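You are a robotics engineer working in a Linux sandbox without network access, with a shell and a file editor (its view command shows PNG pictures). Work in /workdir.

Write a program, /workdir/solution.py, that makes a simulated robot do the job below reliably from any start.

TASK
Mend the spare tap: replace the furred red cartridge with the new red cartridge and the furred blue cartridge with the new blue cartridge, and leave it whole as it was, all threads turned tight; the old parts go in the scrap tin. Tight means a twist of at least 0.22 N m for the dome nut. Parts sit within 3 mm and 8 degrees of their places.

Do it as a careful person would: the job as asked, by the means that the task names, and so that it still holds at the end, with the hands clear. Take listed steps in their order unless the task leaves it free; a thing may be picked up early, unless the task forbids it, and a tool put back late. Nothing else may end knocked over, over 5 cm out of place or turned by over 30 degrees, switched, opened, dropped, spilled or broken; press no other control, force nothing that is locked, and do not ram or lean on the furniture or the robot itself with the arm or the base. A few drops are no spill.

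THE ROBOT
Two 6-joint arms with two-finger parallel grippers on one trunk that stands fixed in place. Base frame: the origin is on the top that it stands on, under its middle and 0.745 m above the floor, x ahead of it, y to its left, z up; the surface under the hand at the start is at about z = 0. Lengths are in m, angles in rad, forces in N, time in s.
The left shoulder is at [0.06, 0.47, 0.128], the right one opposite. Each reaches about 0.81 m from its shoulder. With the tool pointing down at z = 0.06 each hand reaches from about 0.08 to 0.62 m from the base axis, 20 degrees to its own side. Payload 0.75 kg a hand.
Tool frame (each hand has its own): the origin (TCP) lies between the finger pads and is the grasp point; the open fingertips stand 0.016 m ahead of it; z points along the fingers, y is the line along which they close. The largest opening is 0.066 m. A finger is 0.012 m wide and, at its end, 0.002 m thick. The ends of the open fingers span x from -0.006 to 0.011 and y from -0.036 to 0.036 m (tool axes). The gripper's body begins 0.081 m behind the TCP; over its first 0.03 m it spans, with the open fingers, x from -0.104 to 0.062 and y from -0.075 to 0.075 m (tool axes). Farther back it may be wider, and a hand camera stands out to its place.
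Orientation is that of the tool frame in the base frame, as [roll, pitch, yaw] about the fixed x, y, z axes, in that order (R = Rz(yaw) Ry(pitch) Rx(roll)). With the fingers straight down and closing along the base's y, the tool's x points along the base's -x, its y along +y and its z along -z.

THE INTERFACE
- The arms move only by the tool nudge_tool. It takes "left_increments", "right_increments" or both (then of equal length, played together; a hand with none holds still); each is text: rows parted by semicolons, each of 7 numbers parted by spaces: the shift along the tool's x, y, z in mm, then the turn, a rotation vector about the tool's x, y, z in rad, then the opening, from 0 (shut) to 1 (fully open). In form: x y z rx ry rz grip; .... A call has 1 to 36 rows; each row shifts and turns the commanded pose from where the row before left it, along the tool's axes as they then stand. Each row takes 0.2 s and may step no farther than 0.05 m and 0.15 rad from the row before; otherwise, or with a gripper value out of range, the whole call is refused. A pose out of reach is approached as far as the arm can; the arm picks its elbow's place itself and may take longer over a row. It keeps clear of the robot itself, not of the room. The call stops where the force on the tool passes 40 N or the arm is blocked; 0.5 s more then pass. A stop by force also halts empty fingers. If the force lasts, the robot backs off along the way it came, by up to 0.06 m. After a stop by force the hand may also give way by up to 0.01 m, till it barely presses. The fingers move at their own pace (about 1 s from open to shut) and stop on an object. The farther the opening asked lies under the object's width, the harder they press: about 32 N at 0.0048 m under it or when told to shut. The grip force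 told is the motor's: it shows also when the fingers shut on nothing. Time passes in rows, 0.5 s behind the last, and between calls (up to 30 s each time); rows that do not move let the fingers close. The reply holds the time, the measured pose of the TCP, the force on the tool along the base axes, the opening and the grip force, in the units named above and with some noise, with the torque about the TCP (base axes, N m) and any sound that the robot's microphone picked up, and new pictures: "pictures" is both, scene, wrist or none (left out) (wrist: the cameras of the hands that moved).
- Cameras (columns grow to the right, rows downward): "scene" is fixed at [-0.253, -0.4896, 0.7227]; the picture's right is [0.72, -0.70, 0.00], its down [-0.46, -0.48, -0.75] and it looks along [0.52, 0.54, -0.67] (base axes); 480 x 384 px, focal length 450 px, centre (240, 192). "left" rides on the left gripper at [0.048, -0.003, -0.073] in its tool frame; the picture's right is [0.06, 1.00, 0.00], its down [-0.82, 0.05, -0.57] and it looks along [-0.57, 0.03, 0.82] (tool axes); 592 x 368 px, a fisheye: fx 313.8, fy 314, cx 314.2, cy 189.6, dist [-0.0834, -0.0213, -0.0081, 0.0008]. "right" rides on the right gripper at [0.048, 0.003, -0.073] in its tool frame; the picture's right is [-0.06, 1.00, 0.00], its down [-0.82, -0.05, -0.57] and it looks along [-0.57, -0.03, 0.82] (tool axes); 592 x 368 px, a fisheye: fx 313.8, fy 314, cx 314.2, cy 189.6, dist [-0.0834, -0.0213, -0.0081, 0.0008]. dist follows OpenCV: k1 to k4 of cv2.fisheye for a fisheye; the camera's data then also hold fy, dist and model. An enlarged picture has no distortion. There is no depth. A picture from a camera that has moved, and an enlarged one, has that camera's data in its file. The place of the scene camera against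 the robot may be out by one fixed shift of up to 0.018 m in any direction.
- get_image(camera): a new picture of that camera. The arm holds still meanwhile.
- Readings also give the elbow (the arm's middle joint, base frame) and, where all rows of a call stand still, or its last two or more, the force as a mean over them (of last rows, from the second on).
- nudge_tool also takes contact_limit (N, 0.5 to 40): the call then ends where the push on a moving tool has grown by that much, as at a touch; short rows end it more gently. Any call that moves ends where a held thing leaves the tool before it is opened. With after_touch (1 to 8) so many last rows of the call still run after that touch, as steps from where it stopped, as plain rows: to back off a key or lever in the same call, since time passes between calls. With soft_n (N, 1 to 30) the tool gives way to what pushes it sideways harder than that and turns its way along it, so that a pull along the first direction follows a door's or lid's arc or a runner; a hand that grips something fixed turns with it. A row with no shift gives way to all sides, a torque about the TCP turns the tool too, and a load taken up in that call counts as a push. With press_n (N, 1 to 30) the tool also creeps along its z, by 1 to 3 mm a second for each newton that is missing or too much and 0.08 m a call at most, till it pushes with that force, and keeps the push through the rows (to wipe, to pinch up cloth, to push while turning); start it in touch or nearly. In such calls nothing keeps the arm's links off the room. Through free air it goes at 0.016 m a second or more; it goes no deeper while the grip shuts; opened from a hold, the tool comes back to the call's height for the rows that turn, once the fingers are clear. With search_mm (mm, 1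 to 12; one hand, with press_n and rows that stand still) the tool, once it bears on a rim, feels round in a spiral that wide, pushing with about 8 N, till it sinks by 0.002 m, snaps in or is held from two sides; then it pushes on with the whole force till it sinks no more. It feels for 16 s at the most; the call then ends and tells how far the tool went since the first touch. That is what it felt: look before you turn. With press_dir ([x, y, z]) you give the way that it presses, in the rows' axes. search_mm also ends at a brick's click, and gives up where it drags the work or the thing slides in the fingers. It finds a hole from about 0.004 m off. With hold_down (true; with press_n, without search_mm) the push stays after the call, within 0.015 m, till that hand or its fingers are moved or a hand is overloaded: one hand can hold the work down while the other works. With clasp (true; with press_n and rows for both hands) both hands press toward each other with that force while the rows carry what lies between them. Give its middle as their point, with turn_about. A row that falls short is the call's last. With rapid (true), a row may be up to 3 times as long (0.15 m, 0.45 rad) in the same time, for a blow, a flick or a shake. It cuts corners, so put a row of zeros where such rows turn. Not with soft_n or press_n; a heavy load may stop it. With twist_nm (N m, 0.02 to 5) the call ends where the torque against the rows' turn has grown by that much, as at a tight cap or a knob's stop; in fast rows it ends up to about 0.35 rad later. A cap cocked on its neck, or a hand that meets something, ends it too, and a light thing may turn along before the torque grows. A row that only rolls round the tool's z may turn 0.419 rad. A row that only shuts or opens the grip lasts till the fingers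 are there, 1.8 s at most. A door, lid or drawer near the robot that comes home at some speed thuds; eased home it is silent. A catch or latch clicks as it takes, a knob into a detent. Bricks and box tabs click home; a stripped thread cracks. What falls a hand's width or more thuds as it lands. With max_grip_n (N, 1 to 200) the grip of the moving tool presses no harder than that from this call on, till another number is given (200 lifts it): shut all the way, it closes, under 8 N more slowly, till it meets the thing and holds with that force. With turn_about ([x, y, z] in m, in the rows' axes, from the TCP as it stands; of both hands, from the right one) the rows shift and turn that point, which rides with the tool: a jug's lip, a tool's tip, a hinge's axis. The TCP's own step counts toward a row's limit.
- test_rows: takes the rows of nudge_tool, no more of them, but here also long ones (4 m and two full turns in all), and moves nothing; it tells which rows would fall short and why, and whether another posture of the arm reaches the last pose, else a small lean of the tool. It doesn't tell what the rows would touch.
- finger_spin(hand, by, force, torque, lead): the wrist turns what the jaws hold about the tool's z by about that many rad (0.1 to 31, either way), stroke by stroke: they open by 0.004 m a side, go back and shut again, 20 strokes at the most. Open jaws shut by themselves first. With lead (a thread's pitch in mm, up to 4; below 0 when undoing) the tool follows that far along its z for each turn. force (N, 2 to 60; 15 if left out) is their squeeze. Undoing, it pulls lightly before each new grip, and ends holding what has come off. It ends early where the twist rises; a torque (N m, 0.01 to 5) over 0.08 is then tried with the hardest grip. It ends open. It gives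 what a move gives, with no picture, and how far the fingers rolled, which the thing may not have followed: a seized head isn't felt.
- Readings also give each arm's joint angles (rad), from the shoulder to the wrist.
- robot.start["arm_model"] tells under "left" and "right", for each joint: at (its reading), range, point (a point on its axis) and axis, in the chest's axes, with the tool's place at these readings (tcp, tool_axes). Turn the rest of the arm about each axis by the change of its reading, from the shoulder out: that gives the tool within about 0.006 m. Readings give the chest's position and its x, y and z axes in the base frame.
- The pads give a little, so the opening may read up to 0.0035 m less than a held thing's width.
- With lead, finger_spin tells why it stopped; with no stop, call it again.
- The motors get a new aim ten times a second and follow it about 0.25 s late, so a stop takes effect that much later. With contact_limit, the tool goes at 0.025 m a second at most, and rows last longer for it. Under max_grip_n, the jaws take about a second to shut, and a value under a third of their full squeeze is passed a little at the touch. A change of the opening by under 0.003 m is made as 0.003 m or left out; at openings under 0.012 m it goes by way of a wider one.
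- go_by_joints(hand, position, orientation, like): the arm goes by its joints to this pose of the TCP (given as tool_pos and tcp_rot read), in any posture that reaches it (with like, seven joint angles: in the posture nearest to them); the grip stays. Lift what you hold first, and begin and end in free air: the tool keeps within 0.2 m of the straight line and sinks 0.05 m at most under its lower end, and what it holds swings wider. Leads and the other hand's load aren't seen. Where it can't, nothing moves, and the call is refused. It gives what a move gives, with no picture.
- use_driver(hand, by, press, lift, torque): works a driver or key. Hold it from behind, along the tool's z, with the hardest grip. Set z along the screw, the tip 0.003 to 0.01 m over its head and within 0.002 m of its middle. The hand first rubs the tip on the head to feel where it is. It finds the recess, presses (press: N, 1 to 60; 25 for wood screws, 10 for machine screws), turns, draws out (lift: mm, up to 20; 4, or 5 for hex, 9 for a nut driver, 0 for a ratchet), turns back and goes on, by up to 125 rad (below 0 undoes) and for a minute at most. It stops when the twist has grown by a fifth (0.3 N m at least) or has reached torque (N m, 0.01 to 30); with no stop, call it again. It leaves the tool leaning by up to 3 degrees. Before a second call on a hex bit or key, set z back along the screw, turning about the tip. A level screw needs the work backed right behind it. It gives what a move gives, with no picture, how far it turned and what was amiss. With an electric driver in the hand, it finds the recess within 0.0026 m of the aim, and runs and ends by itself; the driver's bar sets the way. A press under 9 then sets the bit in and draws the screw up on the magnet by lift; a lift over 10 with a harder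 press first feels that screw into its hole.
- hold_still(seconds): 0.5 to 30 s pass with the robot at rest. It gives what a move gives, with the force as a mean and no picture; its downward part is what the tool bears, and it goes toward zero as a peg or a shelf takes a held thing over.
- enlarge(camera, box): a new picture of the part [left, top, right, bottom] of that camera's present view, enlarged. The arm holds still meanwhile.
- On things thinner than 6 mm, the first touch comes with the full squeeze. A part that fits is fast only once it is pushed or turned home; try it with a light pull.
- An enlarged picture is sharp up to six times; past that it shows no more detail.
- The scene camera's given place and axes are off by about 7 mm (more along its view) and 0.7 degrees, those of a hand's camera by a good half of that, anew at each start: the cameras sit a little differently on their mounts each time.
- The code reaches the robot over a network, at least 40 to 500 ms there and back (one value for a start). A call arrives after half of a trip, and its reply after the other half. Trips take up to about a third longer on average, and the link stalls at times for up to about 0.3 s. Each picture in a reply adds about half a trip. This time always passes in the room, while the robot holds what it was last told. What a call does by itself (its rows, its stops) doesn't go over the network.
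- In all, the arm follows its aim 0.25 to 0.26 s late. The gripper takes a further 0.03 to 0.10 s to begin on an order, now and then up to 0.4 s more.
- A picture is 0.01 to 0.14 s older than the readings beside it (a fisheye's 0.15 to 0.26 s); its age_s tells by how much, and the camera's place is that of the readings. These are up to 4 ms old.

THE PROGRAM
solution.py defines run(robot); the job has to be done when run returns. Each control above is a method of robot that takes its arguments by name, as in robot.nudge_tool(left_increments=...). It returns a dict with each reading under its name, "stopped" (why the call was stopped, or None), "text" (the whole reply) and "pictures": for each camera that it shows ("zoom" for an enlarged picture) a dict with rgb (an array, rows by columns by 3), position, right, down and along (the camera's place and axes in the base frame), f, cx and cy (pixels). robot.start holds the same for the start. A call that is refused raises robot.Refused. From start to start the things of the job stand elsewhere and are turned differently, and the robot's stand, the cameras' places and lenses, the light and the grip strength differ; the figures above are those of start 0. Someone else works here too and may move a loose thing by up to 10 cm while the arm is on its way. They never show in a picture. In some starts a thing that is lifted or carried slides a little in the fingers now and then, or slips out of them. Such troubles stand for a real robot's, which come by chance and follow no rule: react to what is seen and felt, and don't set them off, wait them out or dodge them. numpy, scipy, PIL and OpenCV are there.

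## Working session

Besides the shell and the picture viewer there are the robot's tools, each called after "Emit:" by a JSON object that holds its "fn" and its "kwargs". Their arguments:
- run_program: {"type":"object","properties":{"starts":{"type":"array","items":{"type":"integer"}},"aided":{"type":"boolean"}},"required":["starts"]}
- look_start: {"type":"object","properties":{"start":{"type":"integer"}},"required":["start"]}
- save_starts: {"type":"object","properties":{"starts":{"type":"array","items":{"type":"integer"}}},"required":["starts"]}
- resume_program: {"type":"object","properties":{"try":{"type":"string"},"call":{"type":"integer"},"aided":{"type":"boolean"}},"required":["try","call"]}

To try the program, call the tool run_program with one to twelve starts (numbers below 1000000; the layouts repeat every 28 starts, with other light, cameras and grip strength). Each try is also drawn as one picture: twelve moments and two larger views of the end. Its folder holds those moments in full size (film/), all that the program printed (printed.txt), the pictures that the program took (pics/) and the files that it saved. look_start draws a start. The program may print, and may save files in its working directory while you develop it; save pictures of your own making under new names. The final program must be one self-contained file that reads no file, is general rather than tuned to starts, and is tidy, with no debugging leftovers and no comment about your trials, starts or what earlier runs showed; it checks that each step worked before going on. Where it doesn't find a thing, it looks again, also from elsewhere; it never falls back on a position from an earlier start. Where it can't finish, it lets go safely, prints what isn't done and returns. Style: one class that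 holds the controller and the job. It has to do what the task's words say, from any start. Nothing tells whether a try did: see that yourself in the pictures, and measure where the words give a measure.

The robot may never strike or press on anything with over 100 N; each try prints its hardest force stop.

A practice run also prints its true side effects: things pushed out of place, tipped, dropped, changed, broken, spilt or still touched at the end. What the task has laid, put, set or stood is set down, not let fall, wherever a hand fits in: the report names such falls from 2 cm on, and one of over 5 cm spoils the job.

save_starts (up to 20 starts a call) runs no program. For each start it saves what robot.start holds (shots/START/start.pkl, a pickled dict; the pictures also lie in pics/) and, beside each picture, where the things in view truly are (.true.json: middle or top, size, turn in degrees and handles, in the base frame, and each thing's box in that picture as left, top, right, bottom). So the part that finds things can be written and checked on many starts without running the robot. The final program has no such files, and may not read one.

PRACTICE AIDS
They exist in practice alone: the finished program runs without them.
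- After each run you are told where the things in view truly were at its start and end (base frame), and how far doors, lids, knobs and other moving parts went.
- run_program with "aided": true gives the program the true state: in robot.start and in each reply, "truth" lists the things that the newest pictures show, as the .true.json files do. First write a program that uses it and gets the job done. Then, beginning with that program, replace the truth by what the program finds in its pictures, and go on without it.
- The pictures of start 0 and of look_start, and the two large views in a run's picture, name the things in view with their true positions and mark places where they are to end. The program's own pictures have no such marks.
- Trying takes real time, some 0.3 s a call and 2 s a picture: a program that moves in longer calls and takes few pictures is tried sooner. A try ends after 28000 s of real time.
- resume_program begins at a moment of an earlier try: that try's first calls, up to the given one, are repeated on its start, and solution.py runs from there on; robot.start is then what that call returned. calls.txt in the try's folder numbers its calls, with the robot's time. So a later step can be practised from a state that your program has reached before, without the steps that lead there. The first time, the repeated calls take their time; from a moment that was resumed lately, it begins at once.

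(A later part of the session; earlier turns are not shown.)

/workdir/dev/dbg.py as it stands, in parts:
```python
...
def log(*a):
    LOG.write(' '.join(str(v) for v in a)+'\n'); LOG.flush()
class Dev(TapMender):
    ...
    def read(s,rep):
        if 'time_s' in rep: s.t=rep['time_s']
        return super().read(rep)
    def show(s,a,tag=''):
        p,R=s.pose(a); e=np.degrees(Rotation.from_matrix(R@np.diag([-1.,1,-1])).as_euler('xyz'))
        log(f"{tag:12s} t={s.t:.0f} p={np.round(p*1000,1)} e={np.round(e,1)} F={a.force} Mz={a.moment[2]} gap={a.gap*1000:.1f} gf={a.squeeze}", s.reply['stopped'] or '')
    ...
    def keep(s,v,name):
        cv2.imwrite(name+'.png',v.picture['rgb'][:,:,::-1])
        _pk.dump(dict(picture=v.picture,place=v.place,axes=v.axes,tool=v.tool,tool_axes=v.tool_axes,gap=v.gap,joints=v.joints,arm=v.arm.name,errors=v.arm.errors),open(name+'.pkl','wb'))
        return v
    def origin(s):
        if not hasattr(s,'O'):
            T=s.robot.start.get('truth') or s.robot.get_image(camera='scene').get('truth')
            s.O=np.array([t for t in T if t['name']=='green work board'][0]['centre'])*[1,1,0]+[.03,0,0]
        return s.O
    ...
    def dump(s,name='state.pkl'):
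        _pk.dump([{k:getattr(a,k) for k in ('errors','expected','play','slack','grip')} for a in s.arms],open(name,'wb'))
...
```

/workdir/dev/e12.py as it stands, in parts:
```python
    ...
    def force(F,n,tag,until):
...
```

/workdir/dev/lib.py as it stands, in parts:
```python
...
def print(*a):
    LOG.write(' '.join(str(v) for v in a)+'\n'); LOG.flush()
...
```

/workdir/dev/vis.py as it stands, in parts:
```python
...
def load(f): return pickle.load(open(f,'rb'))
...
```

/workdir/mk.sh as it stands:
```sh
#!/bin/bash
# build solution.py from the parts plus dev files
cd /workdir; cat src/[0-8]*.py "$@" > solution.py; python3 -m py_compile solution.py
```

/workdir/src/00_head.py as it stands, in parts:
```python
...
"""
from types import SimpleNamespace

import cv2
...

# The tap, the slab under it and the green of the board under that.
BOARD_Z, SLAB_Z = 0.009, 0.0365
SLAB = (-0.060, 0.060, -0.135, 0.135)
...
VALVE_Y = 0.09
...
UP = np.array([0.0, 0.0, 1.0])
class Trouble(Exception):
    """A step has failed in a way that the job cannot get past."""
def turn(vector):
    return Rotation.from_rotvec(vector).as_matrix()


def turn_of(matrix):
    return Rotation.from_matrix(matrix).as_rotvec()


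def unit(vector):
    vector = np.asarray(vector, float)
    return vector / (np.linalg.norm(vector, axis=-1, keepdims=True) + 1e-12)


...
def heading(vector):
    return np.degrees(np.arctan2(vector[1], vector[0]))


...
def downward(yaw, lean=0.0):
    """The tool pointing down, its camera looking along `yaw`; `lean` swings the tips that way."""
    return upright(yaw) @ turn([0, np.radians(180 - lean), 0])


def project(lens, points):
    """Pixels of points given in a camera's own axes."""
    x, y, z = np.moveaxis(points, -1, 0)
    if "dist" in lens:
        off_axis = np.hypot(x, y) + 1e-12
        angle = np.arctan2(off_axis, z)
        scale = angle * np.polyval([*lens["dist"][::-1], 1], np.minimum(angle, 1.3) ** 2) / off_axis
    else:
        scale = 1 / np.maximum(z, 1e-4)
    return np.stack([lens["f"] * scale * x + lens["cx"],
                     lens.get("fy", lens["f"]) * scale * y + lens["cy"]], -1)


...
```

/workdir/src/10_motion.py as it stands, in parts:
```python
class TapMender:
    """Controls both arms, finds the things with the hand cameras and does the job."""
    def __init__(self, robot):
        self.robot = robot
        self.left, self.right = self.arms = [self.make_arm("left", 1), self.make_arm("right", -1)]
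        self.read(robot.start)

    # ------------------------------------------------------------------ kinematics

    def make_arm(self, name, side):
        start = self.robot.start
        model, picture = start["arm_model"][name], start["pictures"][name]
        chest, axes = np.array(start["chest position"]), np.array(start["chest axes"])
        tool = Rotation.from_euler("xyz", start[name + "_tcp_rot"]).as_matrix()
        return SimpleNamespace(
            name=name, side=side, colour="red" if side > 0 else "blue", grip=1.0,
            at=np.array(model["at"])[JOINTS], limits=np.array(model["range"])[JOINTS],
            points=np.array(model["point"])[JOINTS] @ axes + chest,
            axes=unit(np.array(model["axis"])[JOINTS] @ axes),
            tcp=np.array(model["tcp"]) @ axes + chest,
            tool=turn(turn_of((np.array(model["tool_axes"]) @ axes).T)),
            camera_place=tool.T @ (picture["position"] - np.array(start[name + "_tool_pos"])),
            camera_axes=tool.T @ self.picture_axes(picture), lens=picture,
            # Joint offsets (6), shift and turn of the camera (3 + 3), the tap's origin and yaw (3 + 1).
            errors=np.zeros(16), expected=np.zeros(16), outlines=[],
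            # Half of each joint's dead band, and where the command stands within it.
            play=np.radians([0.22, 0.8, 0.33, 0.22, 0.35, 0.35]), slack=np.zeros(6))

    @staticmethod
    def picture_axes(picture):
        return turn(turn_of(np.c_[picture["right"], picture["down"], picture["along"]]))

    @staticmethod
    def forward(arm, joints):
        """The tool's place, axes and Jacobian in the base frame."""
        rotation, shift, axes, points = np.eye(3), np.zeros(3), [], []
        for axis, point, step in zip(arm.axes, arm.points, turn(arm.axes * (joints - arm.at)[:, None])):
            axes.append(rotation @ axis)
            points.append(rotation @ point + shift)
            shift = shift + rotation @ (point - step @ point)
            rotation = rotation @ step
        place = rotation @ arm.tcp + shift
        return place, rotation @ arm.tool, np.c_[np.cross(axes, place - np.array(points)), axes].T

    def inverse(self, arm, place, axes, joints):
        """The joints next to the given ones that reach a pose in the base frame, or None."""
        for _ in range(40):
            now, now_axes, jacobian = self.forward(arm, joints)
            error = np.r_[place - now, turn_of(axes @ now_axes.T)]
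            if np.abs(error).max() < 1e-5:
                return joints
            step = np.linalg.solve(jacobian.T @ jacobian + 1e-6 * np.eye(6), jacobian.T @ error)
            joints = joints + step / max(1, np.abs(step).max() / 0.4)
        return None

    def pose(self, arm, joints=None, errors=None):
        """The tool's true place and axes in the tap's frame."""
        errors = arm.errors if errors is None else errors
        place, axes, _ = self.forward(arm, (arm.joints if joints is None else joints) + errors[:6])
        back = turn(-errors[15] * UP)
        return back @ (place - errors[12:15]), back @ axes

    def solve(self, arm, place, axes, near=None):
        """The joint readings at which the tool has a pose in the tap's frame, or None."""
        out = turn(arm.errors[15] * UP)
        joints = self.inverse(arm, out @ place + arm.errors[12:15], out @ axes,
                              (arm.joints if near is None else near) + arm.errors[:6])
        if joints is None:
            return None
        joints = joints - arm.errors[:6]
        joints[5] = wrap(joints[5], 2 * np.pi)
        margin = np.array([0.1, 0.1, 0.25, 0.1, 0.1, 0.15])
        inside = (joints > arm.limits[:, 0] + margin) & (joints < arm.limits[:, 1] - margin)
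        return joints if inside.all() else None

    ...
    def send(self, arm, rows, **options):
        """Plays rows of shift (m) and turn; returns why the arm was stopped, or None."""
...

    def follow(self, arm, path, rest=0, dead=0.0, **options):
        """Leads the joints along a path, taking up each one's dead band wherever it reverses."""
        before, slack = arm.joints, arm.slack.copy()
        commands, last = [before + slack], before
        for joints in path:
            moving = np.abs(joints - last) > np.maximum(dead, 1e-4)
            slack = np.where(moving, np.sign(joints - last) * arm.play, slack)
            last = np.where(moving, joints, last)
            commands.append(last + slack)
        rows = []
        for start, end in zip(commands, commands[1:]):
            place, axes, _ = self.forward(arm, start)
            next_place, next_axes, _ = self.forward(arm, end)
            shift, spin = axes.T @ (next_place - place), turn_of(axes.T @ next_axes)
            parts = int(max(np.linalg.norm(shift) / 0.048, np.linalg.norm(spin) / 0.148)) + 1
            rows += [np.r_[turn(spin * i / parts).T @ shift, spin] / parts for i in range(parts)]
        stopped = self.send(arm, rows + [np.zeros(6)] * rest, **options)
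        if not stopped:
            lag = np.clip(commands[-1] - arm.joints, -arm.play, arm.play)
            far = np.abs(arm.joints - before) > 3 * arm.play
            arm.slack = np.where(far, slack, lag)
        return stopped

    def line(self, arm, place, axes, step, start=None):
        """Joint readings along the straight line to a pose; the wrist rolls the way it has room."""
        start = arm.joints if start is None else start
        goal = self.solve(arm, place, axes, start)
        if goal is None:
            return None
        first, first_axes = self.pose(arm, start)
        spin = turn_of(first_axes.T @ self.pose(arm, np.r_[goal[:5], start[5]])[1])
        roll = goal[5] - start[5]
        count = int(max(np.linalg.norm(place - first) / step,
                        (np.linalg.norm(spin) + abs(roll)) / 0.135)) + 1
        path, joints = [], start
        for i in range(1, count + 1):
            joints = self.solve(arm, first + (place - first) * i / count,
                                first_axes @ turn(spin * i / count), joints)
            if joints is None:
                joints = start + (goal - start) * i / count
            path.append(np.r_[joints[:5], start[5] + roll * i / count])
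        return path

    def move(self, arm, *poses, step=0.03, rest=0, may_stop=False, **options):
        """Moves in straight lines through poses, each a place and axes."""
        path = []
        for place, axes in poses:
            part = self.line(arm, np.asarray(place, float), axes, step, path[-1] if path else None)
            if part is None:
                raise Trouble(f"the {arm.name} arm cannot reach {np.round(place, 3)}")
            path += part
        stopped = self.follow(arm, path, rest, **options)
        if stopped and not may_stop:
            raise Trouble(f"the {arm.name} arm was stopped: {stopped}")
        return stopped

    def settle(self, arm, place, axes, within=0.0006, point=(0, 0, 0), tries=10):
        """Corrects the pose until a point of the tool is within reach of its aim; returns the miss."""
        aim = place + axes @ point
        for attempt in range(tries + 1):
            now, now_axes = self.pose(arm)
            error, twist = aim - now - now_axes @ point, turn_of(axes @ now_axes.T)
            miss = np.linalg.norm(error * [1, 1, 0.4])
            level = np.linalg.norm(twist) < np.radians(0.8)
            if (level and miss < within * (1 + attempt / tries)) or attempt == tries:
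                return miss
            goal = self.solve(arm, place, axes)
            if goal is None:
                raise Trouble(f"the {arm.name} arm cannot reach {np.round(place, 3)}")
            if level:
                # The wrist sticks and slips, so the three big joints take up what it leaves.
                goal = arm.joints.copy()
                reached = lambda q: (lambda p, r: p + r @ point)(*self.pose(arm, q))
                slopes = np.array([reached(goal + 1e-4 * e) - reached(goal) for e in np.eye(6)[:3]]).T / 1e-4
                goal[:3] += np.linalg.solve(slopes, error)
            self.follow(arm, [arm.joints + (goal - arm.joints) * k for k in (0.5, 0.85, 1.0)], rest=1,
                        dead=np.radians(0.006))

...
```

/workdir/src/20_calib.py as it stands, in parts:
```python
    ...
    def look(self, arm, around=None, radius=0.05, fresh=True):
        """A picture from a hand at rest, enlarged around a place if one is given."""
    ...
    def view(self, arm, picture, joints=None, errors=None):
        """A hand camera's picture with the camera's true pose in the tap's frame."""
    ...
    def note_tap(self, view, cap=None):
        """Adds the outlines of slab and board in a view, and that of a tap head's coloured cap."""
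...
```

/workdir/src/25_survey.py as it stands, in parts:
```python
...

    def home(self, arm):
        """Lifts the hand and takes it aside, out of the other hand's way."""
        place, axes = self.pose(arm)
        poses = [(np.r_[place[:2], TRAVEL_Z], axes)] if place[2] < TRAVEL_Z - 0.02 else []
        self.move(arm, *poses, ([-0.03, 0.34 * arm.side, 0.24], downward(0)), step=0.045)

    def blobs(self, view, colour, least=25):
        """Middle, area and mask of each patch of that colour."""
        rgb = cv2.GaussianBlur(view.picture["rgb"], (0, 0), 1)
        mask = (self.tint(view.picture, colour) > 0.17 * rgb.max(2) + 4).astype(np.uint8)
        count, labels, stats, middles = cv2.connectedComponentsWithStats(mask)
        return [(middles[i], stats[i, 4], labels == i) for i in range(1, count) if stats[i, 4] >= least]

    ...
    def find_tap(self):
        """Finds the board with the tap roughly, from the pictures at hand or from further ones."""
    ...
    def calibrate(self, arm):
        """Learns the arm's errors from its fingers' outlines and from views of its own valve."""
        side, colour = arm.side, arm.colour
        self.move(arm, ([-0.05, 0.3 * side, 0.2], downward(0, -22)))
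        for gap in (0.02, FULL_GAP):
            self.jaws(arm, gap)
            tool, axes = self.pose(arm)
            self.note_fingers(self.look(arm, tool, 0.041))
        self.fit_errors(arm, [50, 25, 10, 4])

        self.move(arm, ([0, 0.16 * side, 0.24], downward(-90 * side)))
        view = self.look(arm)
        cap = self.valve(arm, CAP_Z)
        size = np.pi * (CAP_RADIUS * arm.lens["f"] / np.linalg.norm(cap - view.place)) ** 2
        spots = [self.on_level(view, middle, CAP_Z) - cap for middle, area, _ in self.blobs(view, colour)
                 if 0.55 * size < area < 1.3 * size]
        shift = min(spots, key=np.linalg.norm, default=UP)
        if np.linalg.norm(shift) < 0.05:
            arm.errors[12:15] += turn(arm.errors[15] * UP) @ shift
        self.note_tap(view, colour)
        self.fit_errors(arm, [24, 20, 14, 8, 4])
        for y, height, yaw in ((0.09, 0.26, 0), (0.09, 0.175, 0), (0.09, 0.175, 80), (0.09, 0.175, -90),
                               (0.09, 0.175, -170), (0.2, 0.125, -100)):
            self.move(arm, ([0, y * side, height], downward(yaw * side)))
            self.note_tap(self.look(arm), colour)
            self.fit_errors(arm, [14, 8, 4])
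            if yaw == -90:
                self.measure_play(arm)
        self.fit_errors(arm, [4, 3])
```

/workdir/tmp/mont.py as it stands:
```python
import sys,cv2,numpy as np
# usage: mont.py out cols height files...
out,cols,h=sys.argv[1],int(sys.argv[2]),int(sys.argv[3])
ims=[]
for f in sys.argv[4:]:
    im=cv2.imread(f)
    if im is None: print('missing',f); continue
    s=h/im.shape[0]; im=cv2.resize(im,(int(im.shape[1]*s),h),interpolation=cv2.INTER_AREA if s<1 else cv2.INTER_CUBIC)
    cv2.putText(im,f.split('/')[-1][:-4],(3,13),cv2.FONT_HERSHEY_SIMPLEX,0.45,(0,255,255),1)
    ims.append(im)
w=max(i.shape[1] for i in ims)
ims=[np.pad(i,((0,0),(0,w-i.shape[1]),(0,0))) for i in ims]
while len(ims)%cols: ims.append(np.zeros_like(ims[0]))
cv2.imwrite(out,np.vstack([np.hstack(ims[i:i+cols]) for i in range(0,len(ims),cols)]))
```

```bash
cd /workdir; cat > tmp/lay.py <<'EOF'
import json,numpy as np
for s in range(28):
    T={}
    for c in ('scene','left','right'):
        X=json.load(open(f'shots/{s}/pics/000_{c}.true.json')); X=X if isinstance(X,list) else X['things']
        for t in X: T[t['name']]=t
    O=np.array(T['green work board']['centre'])*[1,1,0]+[.03,0,0]
    f=lambda n:(np.round((np.array(T[n]['centre'])-O)*1000).astype(int).tolist(),T[n]['yaw'],T[n].get('tilt')) if n in T else None
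    L=T.get('spare tap leaflet')
    if L:
        c=np.array(L['centre'])-O; yw=np.radians(L['yaw']+90); n=np.array([np.cos(yw),np.sin(yw)]); t=np.array([-n[1],n[0]])
        e=[np.round((c[:2]-n*L['size'][1]/2+k*t*.21)*1000).astype(int).tolist() for k in (-1,1)]
    else: e=None
    print(s,O[:2].round(2),'R',f('new red cartridge'),'B',f('new blue cartridge'),'L',e)
EOF
python3 tmp/lay.py
cat > tmp/off.py <<'EOF'
import pickle,sys,glob,numpy as np,cv2,json
src=''.join(open(f).read() for f in sorted(glob.glob('/workdir/src/[0-8]*.py')))
exec(src)
np.set_printoptions(precision=2,suppress=True,linewidth=200)
class Rb:
    def __init__(s,n): s.start=pickle.load(open(f'/workdir/shots/{n}/start.pkl','rb'))
EOF
cat > tmp/reach.py <<'EOF'
exec(open('/workdir/tmp/off.py').read())
m=TapMender(Rb(8)); a=m.right
print(a.limits.T, a.points, a.axes, a.at, a.tcp)
for z in (.03,.067,.12,.18,.23,.28):
    out=[]
    for lean in (0,15,30,-20,-45):
        ok=[]
        q=None
        for r in np.arange(.1,.8,.01):
            d=np.array([np.cos(.9),np.sin(.9),0]); P=np.array([.06,-.47,z])+r*d
            j=m.solve(a,P,downward(np.degrees(.9),lean),q if q is not None else np.array([.9,.3,1.,0,1.9,0]))
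            if j is not None: ok.append(r); q=j
        out.append((lean,round(min(ok),2),round(max(ok),2)) if ok else (lean,None))
    print(z,[tuple(float(v) if v is not None else None for v in o) for o in out])
EOF
python3 tmp/reach.py
```

```text
0 [ 0.26 -0.05] R ([-130, -221, 40], -118.0, 0) B ([143, 5, 25], -142.0, 64) L [[156, -152], [156, 268]]
1 [ 0.36 -0.05] R ([-150, -199, 40], -85.0, 0) B ([-47, -185, 40], 5.0, 0) L [[164, -275], [186, 145]]
2 [0.26 0.  ] R ([-89, -198, 40], 7.0, 0) B ([155, -258, 14], -91.0, 90) L [[155, -90], [191, 329]]
3 [0.31 0.  ] R ([-83, -203, 40], -132.0, 0) B ([85, -220, 40], -164.0, 0) L [[139, -104], [146, 316]]
4 [0.36 0.  ] R ([-61, -240, 40], 39.0, 0) B ([140, -36, 16], 76.0, 81) L [[167, -222], [160, 198]]
5 [ 0.36 -0.05] R ([-88, -170, 40], 152.0, 0) B ([104, -85, 40], 99.0, 0) L [[187, -257], [165, 163]]
6 [ 0.36 -0.05] R ([-146, -197, 40], -90.0, 0) B ([92, 93, 40], 49.0, 0) L [[177, -294], [162, 126]]
7 [0.36 0.  ] R ([-104, -179, 40], -167.0, 0) B ([98, -57, 40], -128.0, 0) L [[198, -206], [169, 213]]
8 [ 0.36 -0.05] R ([-113, -185, 40], 122.0, 0) B ([106, -42, 40], -88.0, 0) L [[196, -172], [189, 248]]
9 [0.31 0.  ] R ([-97, -202, 40], -11.0, 0) B ([178, -178, 11], 77.0, 90) L [[168, -159], [183, 261]]
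10 [0.26 0.  ] R ([-76, -241, 40], -19.0, 0) B ([152, 40, 11], 103.0, 90) L [[179, -185], [194, 235]]
11 [0.31 0.  ] R ([-96, -225, 40], 142.0, 0) B ([58, -256, 40], -166.0, 0) L [[196, -279], [130, 136]]
12 [0.31 0.  ] R ([-64, -253, 40], 138.0, 0) B ([59, -175, 40], -4.0, 0) L [[183, -203], [139, 215]]
13 [0.26 0.  ] R ([-81, -192, 40], 17.0, 0) B ([3, -177, 40], -136.0, 0) L [[160, -239], [145, 181]]
14 [0.26 0.  ] R ([-144, -194, 40], -44.0, 0) B ([107, -30, 40], 110.0, 0) L [[197, -332], [146, 85]]
15 [ 0.31 -0.05] R ([-147, -227, 40], 40.0, 0) B ([142, -168, 11], 93.0, 90) L [[170, -226], [177, 194]]
16 [0.36 0.  ] R ([-116, -180, 40], 45.0, 0) B ([-35, -199, 40], 146.0, 0) L [[142, -314], [142, 106]]
17 [0.26 0.  ] R ([-73, -213, 40], -78.0, 0) B ([101, -179, 40], -88.0, 0) L [[167, -244], [196, 175]]
18 [0.31 0.  ] R ([-72, -239, 40], 108.0, 0) B ([87, -197, 40], -36.0, 0) L [[176, -250], [161, 170]]
19 [ 0.36 -0.05] R ([-75, -179, 40], -49.0, 0) B ([150, -84, 14], -87.0, 90) L [[181, -165], [174, 255]]
20 [ 0.26 -0.05] R ([-145, -211, 40], -77.0, 0) B ([141, 15, 14], 116.0, 87) L [[189, -235], [153, 184]]
21 [ 0.26 -0.05] R ([-103, -198, 40], -48.0, 0) B ([94, -50, 40], -33.0, 0) L [[185, -304], [163, 116]]
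22 [0.36 0.  ] R ([-136, -214, 40], 69.0, 0) B ([101, -96, 40], -146.0, 0) L [[173, -295], [158, 125]]
23 [0.31 0.  ] R ([-77, -246, 40], 20.0, 0) B ([159, -157, 20], 91.0, 76) L [[178, -229], [171, 191]]
24 [ 0.26 -0.05] R ([-138, -189, 40], -46.0, 0) B ([149, -74, 14], -92.0, 90) L [[191, -214], [162, 205]]
25 [0.31 0.  ] R ([-64, -244, 40], -107.0, 0) B ([61, -259, 40], -114.0, 0) L [[201, -218], [135, 197]]
26 [ 0.36 -0.05] R ([-87, -186, 40], -157.0, 0) B ([99, 89, 40], 13.0, 0) L [[180, -306], [195, 114]]
27 [0.31 0.  ] R ([-138, -221, 40], -114.0, 0) B ([62, -242, 40], 65.0, 0) L [[132, -257], [176, 161]]
[[-3.05 -1.82  0.03 -3.05 -1.83 -3.05]
 [ 3.05  1.22  3.11  3.05  2.2   3.05]] [[ 0.06 -0.47  0.08]
 [ 0.06 -0.47  0.13]
 [ 0.13 -0.39  0.42]
 [ 0.25 -0.24  0.46]
 [ 0.31 -0.17  0.49]
 [ 0.31 -0.17  0.38]] [[ 0.    0.    1.  ]
 [-0.77  0.64  0.  ]
 [-0.77  0.64  0.  ]
 [ 0.62  0.74  0.24]
 [-0.77  0.64  0.  ]
 [-0.01 -0.01 -1.  ]] [0.87 0.15 1.18 0.   1.83 0.87] [ 0.31 -0.17  0.29]
0.03 [(0.0, 0.11, 0.59), (15.0, 0.17, 0.64), (30.0, 0.23, 0.69), (-20.0, 0.1, 0.52), (-45.0, 0.1, 0.42)]
0.067 [(0.0, 0.1, 0.58), (15.0, 0.11, 0.64), (30.0, 0.2, 0.69), (-20.0, 0.1, 0.52), (-45.0, 0.1, 0.41)]
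0.12 [(0.0, 0.1, 0.57), (15.0, 0.1, 0.62), (30.0, 0.1, 0.68), (-20.0, 0.1, 0.5), (-45.0, 0.1, 0.37)]
0.18 [(0.0, 0.1, 0.54), (15.0, 0.1, 0.6), (30.0, 0.1, 0.66), (-20.0, 0.1, 0.46), (-45.0, 0.1, 0.29)]
0.23 [(0.0, 0.1, 0.52), (15.0, 0.1, 0.57), (30.0, 0.1, 0.63), (-20.0, 0.1, 0.42), (-45.0, None)]
0.28 [(0.0, 0.1, 0.48), (15.0, 0.1, 0.54), (30.0, 0.1, 0.6), (-20.0, 0.12, 0.33), (-45.0, None)]
```

```bash
cd /workdir; cat > tmp/col.py <<'EOF'
import json,numpy as np,cv2,pickle
np.set_printoptions(precision=2,suppress=True,linewidth=200)
S={}
for s in range(30):
    st=pickle.load(open(f'shots/{s}/start.pkl','rb'))
    for c in ('left','right'):
        X=json.load(open(f'shots/{s}/pics/000_{c}.true.json')); X=X if isinstance(X,list) else X['things']
        T={t['name']:t for t in X if 'box' in t}
        im=cv2.GaussianBlur(st['pictures'][c]['rgb'].astype(np.float32),(0,0),.7)+3
        u=np.log(im[...,0]/im[...,1]); v=np.log(im[...,2]/im[...,1]); L=im.max(2)
        def add(k,name,rule,n=15):
            m=np.zeros(u.shape,bool)
            if name is None: m[:]=1
            elif name in T: l,t,r,b=T[name]['box']; m[max(t,0):b,max(l,0):r]=1
            m&=rule&(L>35); m=cv2.erode(m.astype(np.uint8),np.ones((3,3)))>0
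            if m.sum()>=n: S.setdefault(k,[]).append([np.median(u[m]),np.median(v[m]),np.median(L[m])])
        add('green','green work board',u<-.1)
        add('wood',None,(u>.15)&(u<.6)&(v<-.2)&(L>110))
        add('paper','spare tap leaflet',(np.abs(u)<.25)&(np.abs(v)<.2)&(L>120),200)
        add('tin','scrap tin',(np.abs(u-.05)<.2)&(np.abs(v)<.2)&(L>60),200)
        add('red','new red cartridge',(u>.6)&(v>-.4))
        add('blue','new blue cartridge',(v>.3))
        add('brass','new red cartridge',(v<-.6),3)
        add('cap','cold tap head',(v>.3),5)
for k,x in S.items():
    x=np.array(x); print(k,len(x),'min',x.min(0),'med',np.median(x,0),'max',x.max(0))
im=cv2.imread('runs/010_start8/c2.png')[...,::-1].astype(float)+3
for k,(x,y) in dict(oldtop=(250,360),spot=(290,268),brass=(305,380),brasstop=(308,435),lug=(305,240),boss=(215,330),deck=(480,300),green=(40,400),slab=(300,110)).items():
    p=im[y-2:y+3,x-2:x+3].mean((0,1)); print(k,p,np.log(p[[0,2]]/p[1]))
EOF
python3 tmp/col.py; python3 tmp/mont.py tmp/m.png 2 592 runs/010_start8/c2.png runs/010_start8/c0.png
```

```text
green 60 min [-0.23 -0.26 58.35] med [-0.15 -0.19 85.47] max [ -0.11  -0.08 159.72]
wood 60 min [  0.21  -0.51 142.66] med [  0.29  -0.43 177.36] max [  0.4   -0.31 246.48]
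paper 60 min [ -0.01  -0.15 146.09] med [  0.07  -0.09 181.82] max [  0.14   0.01 256.32]
tin 60 min [ -0.04  -0.11 108.16] med [  0.04  -0.06 152.71] max [  0.11   0.05 257.67]
blue 50 min [-0.6   0.44 44.91] med [ -0.43   0.51 104.07] max [ -0.26   0.65 200.46]
cap 54 min [-0.61  0.49 94.24] med [ -0.48   0.56 134.13] max [ -0.26   0.68 211.72]
red 34 min [ 0.86 -0.35 64.32] med [  1.11  -0.23 109.35] max [  1.28  -0.12 236.37]
brass 32 min [ 0.26 -1.32 56.4 ] med [ 0.47 -1.01 79.24] max [  0.79  -0.73 130.3 ]
oldtop [68.48 79.92 99.  ] [-0.15  0.21]
spot [105.   105.44  91.08] [-0.   -0.15]
brass [52.32 49.28 38.36] [ 0.06 -0.25]
brasstop [162.68 127.24  62.12] [ 0.25 -0.72]
lug [161.44 156.2  153.12] [ 0.03 -0.02]
boss [140.92 107.92  52.6 ] [ 0.27 -0.72]
deck [77.56 65.12 54.56] [ 0.17 -0.18]
green [ 85.24 100.52  88.88] [-0.16 -0.12]
slab [58.36 53.32 50.24] [ 0.09 -0.06]
```

View /workdir/tmp/m.png

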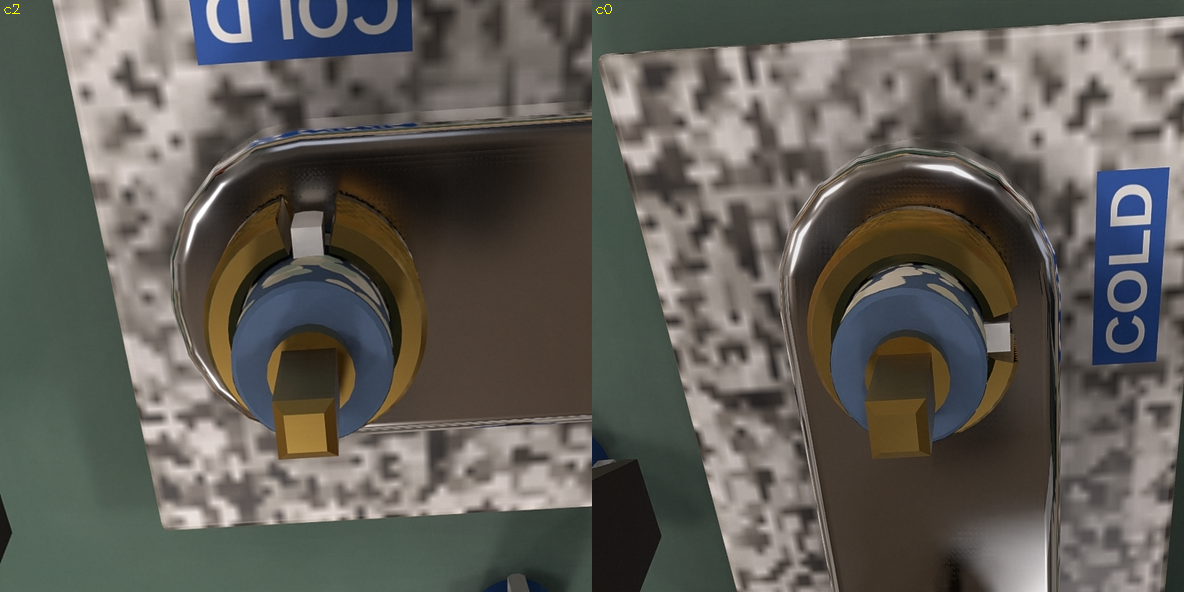

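```bash
cd /workdir; ls runs/013_start8/pics | tail -9; cat > tmp/hand.py <<'EOF'
exec(open('/workdir/tmp/off.py').read())
import itertools
def lattice(xs,ys,zs): return np.array(list(itertools.product(xs,ys,zs)),float)
def hand(gap):
    f=np.vstack([lattice(x,(0,y),[z]) for z,x,y in ((.0155,(-.001,.010),.003),(.003,(-.005,.012),.009),(-.01,(-.01,.014),.016),(-.023,(-.015,.017),.025),(-.036,(-.02,.02),.034),(-.06,(-.025,.025),.036))])+[0,gap/2,0]
    return np.vstack([f,f*[1,-1,1],lattice((-.035,0,.035),np.linspace(-.075,.075,7),(-.081,-.111)),lattice((.04,.062),(-.015,.015),(-.072,-.1)),lattice((-.07,-.104),(-.035,0,.035),(-.095,-.14)),lattice((-.035,.035),(-.035,.035),(-.15,-.19,-.23))])
fs=sorted(glob.glob('runs/013_start8/pics/*zoom*.json'))[-4:]
P=[([-2.5,-199.3,153.8],0),([1.2,-202.7,145.1],90),([-3.2,-200,150.1],180),([3.1,-200.5,146.8],-90)]
out=[]
for f,(p,yaw) in zip(fs,P):
    c=json.load(open(f)); im=cv2.imread(f[:-5]+'.png'); im=cv2.resize((255*(im/255.)**.55).astype(np.uint8),None,fx=1.6,fy=1.6)
    ax=np.c_[c['right'],c['down'],c['along']]
    X=hand(.066)@downward(yaw).T+np.array(p)/1000+[.36,-.05,0]
    px=project(c,(X-c['position'])@ax)*1.6
    ref=project(c,(np.array([[.36,.04,.139],[.3,-.185,.0365],[.42,-.185,.0365]])-c['position'])@ax)*1.6
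    for q in px: cv2.circle(im,tuple(int(v) for v in q),2,(0,255,255),-1)
    for q in ref: cv2.circle(im,tuple(int(v) for v in q),3,(0,255,0),-1)
    out.append(im[20:580,150:740])
cv2.imwrite('tmp/m.png',np.vstack([np.hstack(out[:2]),np.hstack(out[2:])]))
EOF
python3 tmp/hand.py
```

```text
519_right.png
521_zoom.json
521_zoom.png
523_zoom.json
523_zoom.png
525_zoom.json
525_zoom.png
528_zoom.json
528_zoom.png
```

View /workdir/tmp/m.png

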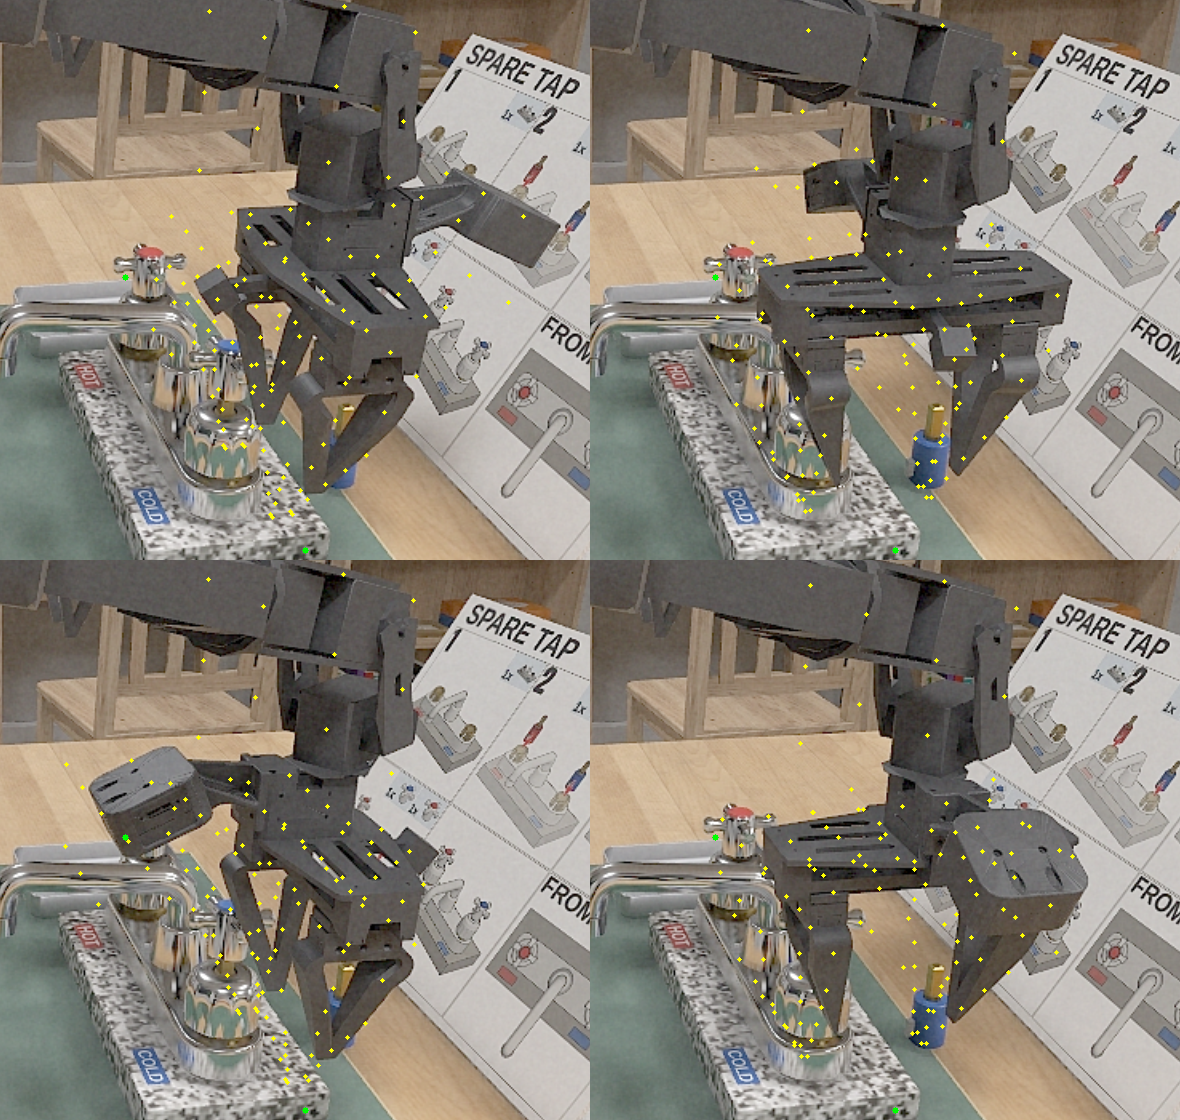

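```bash
cd /workdir; python3 - <<'EOF'
import re
p='src/00_head.py'; s=open(p).read()
s=s.replace('''from types import SimpleNamespace
''','''from itertools import product
from types import SimpleNamespace
''')
s=s.replace('''# The tap, the slab''','''# How stiffly the joints follow their aim, in N m per rad.
STIFFNESS = np.array([220, 220, 220, 40, 40, 20])

# The tap, the slab''')
s=s.replace('''def project(lens, points):''','''def lattice(*axes):
    return np.array(list(product(*axes)), float)


def block(middle, half, rounding=0.0, axes=np.eye(3)):
    """An obstacle: a box grown all round by `rounding`."""
    return np.asarray(middle, float), axes, np.asarray(half, float), rounding


def hand_outline(gap):
    """Points all over the hand in the tool frame, and the room that each of them can do without."""
    finger = np.vstack([lattice(x, (gap / 2, gap / 2 + y), [z]) for x, y, z in (
        ((-0.001, 0.010), 0.003, 0.0155), ((-0.005, 0.012), 0.009, 0.003), ((-0.010, 0.014), 0.016, -0.010),
        ((-0.016, 0.018), 0.025, -0.023), ((-0.022, 0.022), 0.034, -0.036), ((-0.035, 0, 0.03), 0.036, -0.055))])
    points = np.vstack([finger, finger * [1, -1, 1],
                        lattice((-0.035, 0, 0.035), np.linspace(-0.075, 0.075, 7), (-0.081, -0.111)),
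                        lattice((0.045, 0.062), (-0.012, 0.012), (-0.078, -0.095)),
                        lattice((-0.07, -0.108), (-0.025, 0, 0.025), (-0.1, -0.125, -0.15)),
                        lattice((-0.035, 0.035), (-0.035, 0.035), (-0.15, -0.19, -0.23))])
    return points, np.clip(0.005 + 0.2 * points[:, 2], 0, 0.0065)


def project(lens, points):''')
open(p,'w').write(s)

p='src/10_motion.py'; s=open(p).read()
s=s.replace('''        return SimpleNamespace(
            name=name, side=side, colour="red" if side > 0 else "blue", grip=1.0,''','''        shoulder, elbow, wrist = np.array(model["point"])[[1, 3, 5]]
        return SimpleNamespace(
            name=name, side=side, colour="red" if side > 0 else "blue", grip=1.0, load=None, aside=False,
            span=np.linalg.norm(elbow - shoulder) + np.linalg.norm(wrist - elbow),
            hand_length=np.linalg.norm(model["tcp"] - wrist),''')
s=s.replace('''        out = turn(arm.errors[15] * UP)
        joints = self.inverse(arm, out @ place + arm.errors[12:15], out @ axes,
                              (arm.joints if near is None else near) + arm.errors[:6])
        if joints is None:
            return None
''','''        if self.stretch(arm, place, axes) > 1:
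            return None
        out = turn(arm.errors[15] * UP)
        place, axes = out @ place + arm.errors[12:15], out @ axes
        if near is None:
            waist = arm.at[0] + np.radians(heading(place - arm.points[0]) - heading(arm.tcp - arm.points[0]))
            near = np.array([waist, 0, 1.2, 0, 1.5, waist - np.radians(heading(-axes[:, 0]))])
        joints = self.inverse(arm, place, axes, near + arm.errors[:6])
        if joints is None:
            return None
''')
s=s.replace('''    def solve(self, arm, place, axes, near=None):''','''    @staticmethod
    def in_tap_frame(arm, point):
        return (point - arm.errors[12:15]) @ turn(arm.errors[15] * UP)

    def stretch(self, arm, place, axes):
        """The share of the arm's full length that poses call for."""
        wrist = place - arm.hand_length * axes[..., 2]
        return np.linalg.norm(wrist - self.in_tap_frame(arm, arm.points[1]), axis=-1) / arm.span

    def within_reach(self, arm, place, axes):
        """A pose, its tips swung outwards as far as the arm needs to reach the place."""
        place = np.asarray(place, float)
        hinge = unit(np.cross(place - self.in_tap_frame(arm, arm.points[1]), UP))
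        for lean in np.radians(np.arange(0, 60, 3)):
            leaned = turn(lean * hinge) @ axes
            if self.stretch(arm, place, leaned) < 0.98:
                break
        return place, leaned

    def solve(self, arm, place, axes, near=None):''')
a=s.index('    def follow('); b=s.index('    def line(')
s=s[:a]+'''    def follow(self, arm, path, rest=0, dead=0.0, slow=1, touching=False, **options):
        """Leads the joints along a path, taking up each one's dead band wherever it reverses."""
        before, slack = arm.joints, np.clip(arm.slack, -arm.play, arm.play)
        commands, last = [before + arm.slack], before
        for joints in path:
            moving = np.abs(joints - last) > np.maximum(dead, 1e-4)
            slack = np.where(moving, np.sign(joints - last) * arm.play, slack)
            last = np.where(moving, joints, last)
            commands.append(last + slack)
        rows = []
        for start, end in zip(commands, commands[1:]):
            place, axes, _ = self.forward(arm, start)
            next_place, next_axes, _ = self.forward(arm, end)
            shift, spin = axes.T @ (next_place - place), turn_of(axes.T @ next_axes)
            parts = int(max(np.linalg.norm(shift) / 0.048, np.linalg.norm(spin) / 0.148)) + slow
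            rows += [np.r_[turn(spin * i / parts).T @ shift, spin] / parts for i in range(parts)]
        arm.aside = False
        stopped = self.send(arm, rows + [np.zeros(6)] * rest, **options)
        if not stopped:
            arm.slack = commands[-1] - arm.joints
            if not touching:
                far = np.abs(arm.joints - before) > 3 * arm.play
                arm.slack = np.where(far, slack, np.clip(arm.slack, -arm.play, arm.play))
        return stopped

    def push(self, arm, place, axes, force, slow=4):
        """Aims so far beyond a pose that the soft joints, held there, push upwards with a force."""
        goal = self.solve(arm, place, axes, arm.joints)
        if goal is None:
            raise Trouble(f"the {arm.name} arm cannot reach {np.round(place, 3)}")
        levers = self.forward(arm, goal + arm.errors[:6])[2][2]
        return self.follow(arm, [goal + force * levers / STIFFNESS], rest=1, dead=np.radians(0.03), slow=slow,
                           touching=True)

    def ease(self, arm):
        """Takes a push off without moving."""
        self.follow(arm, [arm.joints], slow=2)

'''+s[b:]
a=s.index('    def move('); b=s.index('    def settle(')
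s=s[:a]+'''    def route(self, arm, poses, step):
        """Joint readings along straight lines through poses, each a place and axes, or None."""
        path = []
        for place, axes in poses:
            part = self.line(arm, np.asarray(place, float), axes, step, path[-1] if path else None)
            if part is None:
                return None
            path += part
        return path

    def move(self, arm, *poses, step=0.03, rest=0):
        """Moves through poses in free air."""
        path = self.route(arm, poses, step)
        if path is None:
            raise Trouble(f"the {arm.name} arm cannot reach {np.round(poses[-1][0], 3)}")
        stopped = self.follow(arm, path, rest)
        if stopped:
            raise Trouble(f"the {arm.name} arm was stopped: {stopped}")

'''+s[b:]
s=s.replace("        goal = self.solve(arm, place, axes, start)\n        if goal is None:\n            return None\n        first,","        goal = self.solve(arm, place, axes)\n        if goal is None:\n            return None\n        first,")
s=s.replace('''            goal = self.solve(arm, place, axes)
            if goal is None:
                raise Trouble(f"the {arm.name} arm cannot reach {np.round(place, 3)}")
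            if level:''','''            goal = self.solve(arm, place, axes, arm.joints)
            if goal is None:
                raise Trouble(f"the {arm.name} arm cannot reach {np.round(place, 3)}")
            if level:''')
s=s.replace('''        self.read(robot.start)
''','''        self.read(robot.start)
        self.parts, self.tin, self.leaflet = [], None, None
''')
open(p,'w').write(s)
EOF
cat > src/15_plan.py <<'EOF'

    # ------------------------------------------------------------------ keeping clear

    def obstacles(self, arm, skip=()):
        """Everything that a hand has to keep clear of, but for the things in `skip`."""
        post = self.in_tap_frame(arm, np.zeros(3))
        things = [block((0, 0, -1), (3, 3, 1)), block((-0.03, 0, 0), (0.14, 0.3, BOARD_Z)),
                  block((0, 0, 0), (SLAB[1], SLAB[3], SLAB_Z)), block((0, 0, 0), (0, VALVE_Y, 0.036), 0.027),
                  block((0, 0, 0), (0, 0, 0.13), 0.02), block((-0.065, 0, 0.138), (0.065, 0, 0), 0.013),
                  block((-0.13, 0, 0.12), (0, 0, 0.02), 0.013),
                  block(post, (0, 0, 1), 0.05), block(post, (0.06, 0.06, 0.03)),
                  block(self.in_tap_frame(arm, arm.points[0] * [1, 1, 0]), (0.03, 0.03, 0.12), 0.05)]
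        things += [block((0, y, 0.09), (0.012, 0.012, 0.033), 0.017) for y in (VALVE_Y, -VALVE_Y)]
        things += [thing.block for thing in (self.tin, self.leaflet) if thing and thing not in skip]
        return things + [block(part.place + part.axes @ part.shape.middle, part.shape.half, 0.008, part.axes)
                         for part in self.parts if part.state in ("loose", "scrapped") and part not in skip]

    def room(self, arm, places, axes, points, spare=0.0, skip=()):
        """For each pose and each obstacle, how near the obstacle comes to points that ride on the pose."""
        points = places[:, None] + points @ axes.transpose(0, 2, 1)
        nearest = []
        for middle, frame, half, rounding in self.obstacles(arm, skip):
            outside = np.abs((points - middle) @ frame) - half
            distance = np.linalg.norm(np.maximum(outside, 0), axis=-1) + np.minimum(outside.max(-1), 0)
            nearest.append((distance + spare).min(1) - rounding)
        return np.array(nearest).T

    def awkwardness(self, arm, places, axes, gap, skip=(), lift=0.0):
        """What speaks against each tool pose, and the way up from it; infinite where it will not do."""
        room = np.min([self.room(arm, places + rise * UP, axes, *hand_outline(gap), skip)
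                       for rise in np.arange(0, lift + 0.001, 0.025)], 0)
        stretch = self.stretch(arm, places + min(lift, 0.025) * UP, axes)
        cost = np.exp(-room / 0.012).sum(1) + 10 * np.maximum(stretch - 0.95, 0)
        return np.where((room.min(1) > 0.008) & (stretch < 0.985), cost, np.inf)

    def best_pose(self, arm, places, axes, costs):
        """The index of the cheapest pose that the joints' ranges allow, or None."""
        for i in np.argsort(costs)[:60]:
            if np.isfinite(costs[i]) and self.solve(arm, places[i], axes[i]) is not None:
                return i
        return None

    def travel(self, arm, place, axes):
        """Goes up, across and down to a pose, as low as the things in between allow."""
        for other in self.arms:
            if other is not arm and not other.aside:
                self.step_aside(other)
        self.cross(arm, place, axes)

    def step_aside(self, arm):
        """Takes the hand up and out of the other hand's way."""
        self.cross(arm, np.array([-0.03, 0.34 * arm.side, 0.24]), downward(0))
        arm.aside = True

    def cross(self, arm, place, axes):
        start, start_axes = self.pose(arm)
        points, spare = hand_outline(arm.gap)
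        if arm.load:
            corners = arm.load.shape.corners @ arm.load.axes.T + arm.load.place
            points, spare = np.vstack([points, corners]), np.r_[spare, 0 * corners[:, 0]]
        best = (-np.inf, None)
        for height in max(start[2], place[2]) + np.arange(0, 0.25, 0.02):
            tops = [self.within_reach(arm, np.r_[spot[:2], height], frame) if height > spot[2] else (spot, frame)
                    for spot, frame in ((start, start_axes), (place, axes))]
            rise = self.route(arm, tops[:1], 0.03) if height > start[2] else [arm.joints]
            level = rise and self.line(arm, *tops[1], 0.035, rise[-1])
            drop = level and self.line(arm, place, axes, 0.03, level[-1])
            if drop:
                poses = [self.pose(arm, joints) for joints in rise[-1:] + level]
                room = self.room(arm, *map(np.array, zip(*poses)), points, spare).min()
                best = max(best, (room, rise + level + drop), key=lambda option: option[0])
                if room > 0.02:
                    break
        if best[0] < 0.005:
            raise Trouble(f"the {arm.name} arm has no clear way to {np.round(place, 3)}")
        stopped = self.follow(arm, best[1])
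        if stopped:
            raise Trouble(f"the {arm.name} arm was stopped: {stopped}")
EOF
python3 - <<'EOF'
p='/workdir/src/25_survey.py'; s=open(p).read()
a=s.index('    def home('); b=s.index('    def blobs(')
s=s[:a]+s[b:]
s=s.replace("self.move(arm, ([-0.05, 0.3 * side, 0.2], downward(0, -22)))","self.travel(arm, np.array([-0.05, 0.3 * side, 0.2]), downward(0, -22))")
s=s.replace("self.move(arm, ([0, 0.16 * side, 0.24], downward(-90 * side)))\n        view = self.look(arm)","self.move(arm, self.within_reach(arm, [0, 0.16 * side, 0.24], downward(-90 * side)))\n        view = self.look(arm)\n        arm.views = [view]")
s=s.replace('''            self.move(arm, ([0, y * side, height], downward(yaw * side)))
            self.note_tap(self.look(arm), colour)''','''            self.move(arm, self.within_reach(arm, [0, y * side, height], downward(yaw * side)))
            arm.views.append(self.look(arm))
            self.note_tap(arm.views[-1], colour)''')
open(p,'w').write(s)
EOF
cat > dev/e13.py <<'EOF'
def run(robot):
    m=Dev(robot); m.scn=robot.start['pictures']['scene']; m.origin()
    T={t['name']:t for t in robot.start['truth']}
    m.find_tap()
    m.leaflet=SimpleNamespace(block=block(np.array([.125,0,0])+turn([0,.61,0])@[.1,0,.2],(.1,.4,.3),0,turn([0,.61,0])))
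    for a in m.arms:
        m.calibrate(a)
        log(a.name,m.t,[(o.kind[0],int(o.agreeing),int(o.share*100)) for o in a.outlines]); log(np.degrees(a.errors[:6]),a.errors[6:9]*1000,np.degrees(a.errors[9:12]),(a.errors[12:15]-m.O)*1000,'play',np.degrees(a.play))
        for k,v in enumerate(a.views): m.keep(m.view(a,v.picture,v.joints),f'{a.name}{k}')
    m.dump()
    T.update({t['name']:t for t in robot.get_image(camera='right')['truth']+robot.get_image(camera='scene')['truth']})
    for name in ('red','blue'):
        if f'new {name} cartridge' not in T: continue
        t=T[f'new {name} cartridge']; C=np.array(t['centre'])-m.O; a=m.left if C[1]+m.O[1]>0 else m.right
        log(name,C*1000,t['yaw'],t['tilt'])
        last=[]
        for k in range(3):
            opts=[(y,l) for y in range(-180,180,15) for l in (0,10,20,30,40)]
            A=np.array([downward(*o) for o in opts]); P=C-A[:,:,2]*.08
            cost=m.awkwardness(a,P,A,.066)+np.array([abs(l-20)/50+sum(np.cos(np.radians(y-q))+1 for q in last) for y,l in opts])
            i=m.best_pose(a,P,A,cost)
            if i is None: log('no pose'); break
            last.append(opts[i][0]); m.travel(a,P[i],A[i]); m.show(a,str(opts[i]))
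            m.keep(m.look(a,C,.055),f'{name}{k}')
    _pk.dump((T,m.O),open('truth.pkl','wb'))
EOF
./mk.sh dev/dbg.py dev/e13.py
cat > tmp/t1.py <<'EOF'
exec(open('/workdir/tmp/off.py').read())
m=TapMender(Rb(8))
for a in m.arms:
    print(a.span,a.hand_length)
    for P,R in (([.3,.1*a.side,.1],downward(0)),([.2,.3*a.side,.05],downward(100,30)),([.3,.3*a.side,.05],downward(-80,-40))):
        print(m.solve(a,np.array(P),R),m.stretch(a,np.array(P),R))
EOF
python3 tmp/t1.py
```

```text
0.6058923015738986 0.19981866779658003
[0.99 0.34 1.54 0.   1.26 0.99] 0.7812651311056638
[ 1.04  0.09  2.2  -0.18  1.35  2.87] 0.5369715764667596
[ 0.85  0.36  1.88 -0.34  1.53 -0.42] 0.6651193508598991
0.6058158770437201 0.19971905267149653
[0.99 0.34 1.54 0.   1.26 0.99] 0.781750437794588
[ 0.43 -0.34  2.67  0.73  0.81 -1.84] 0.3262635848030274
[0.16 0.02 2.39 0.9  0.97 0.94] 0.4567058427851656
```

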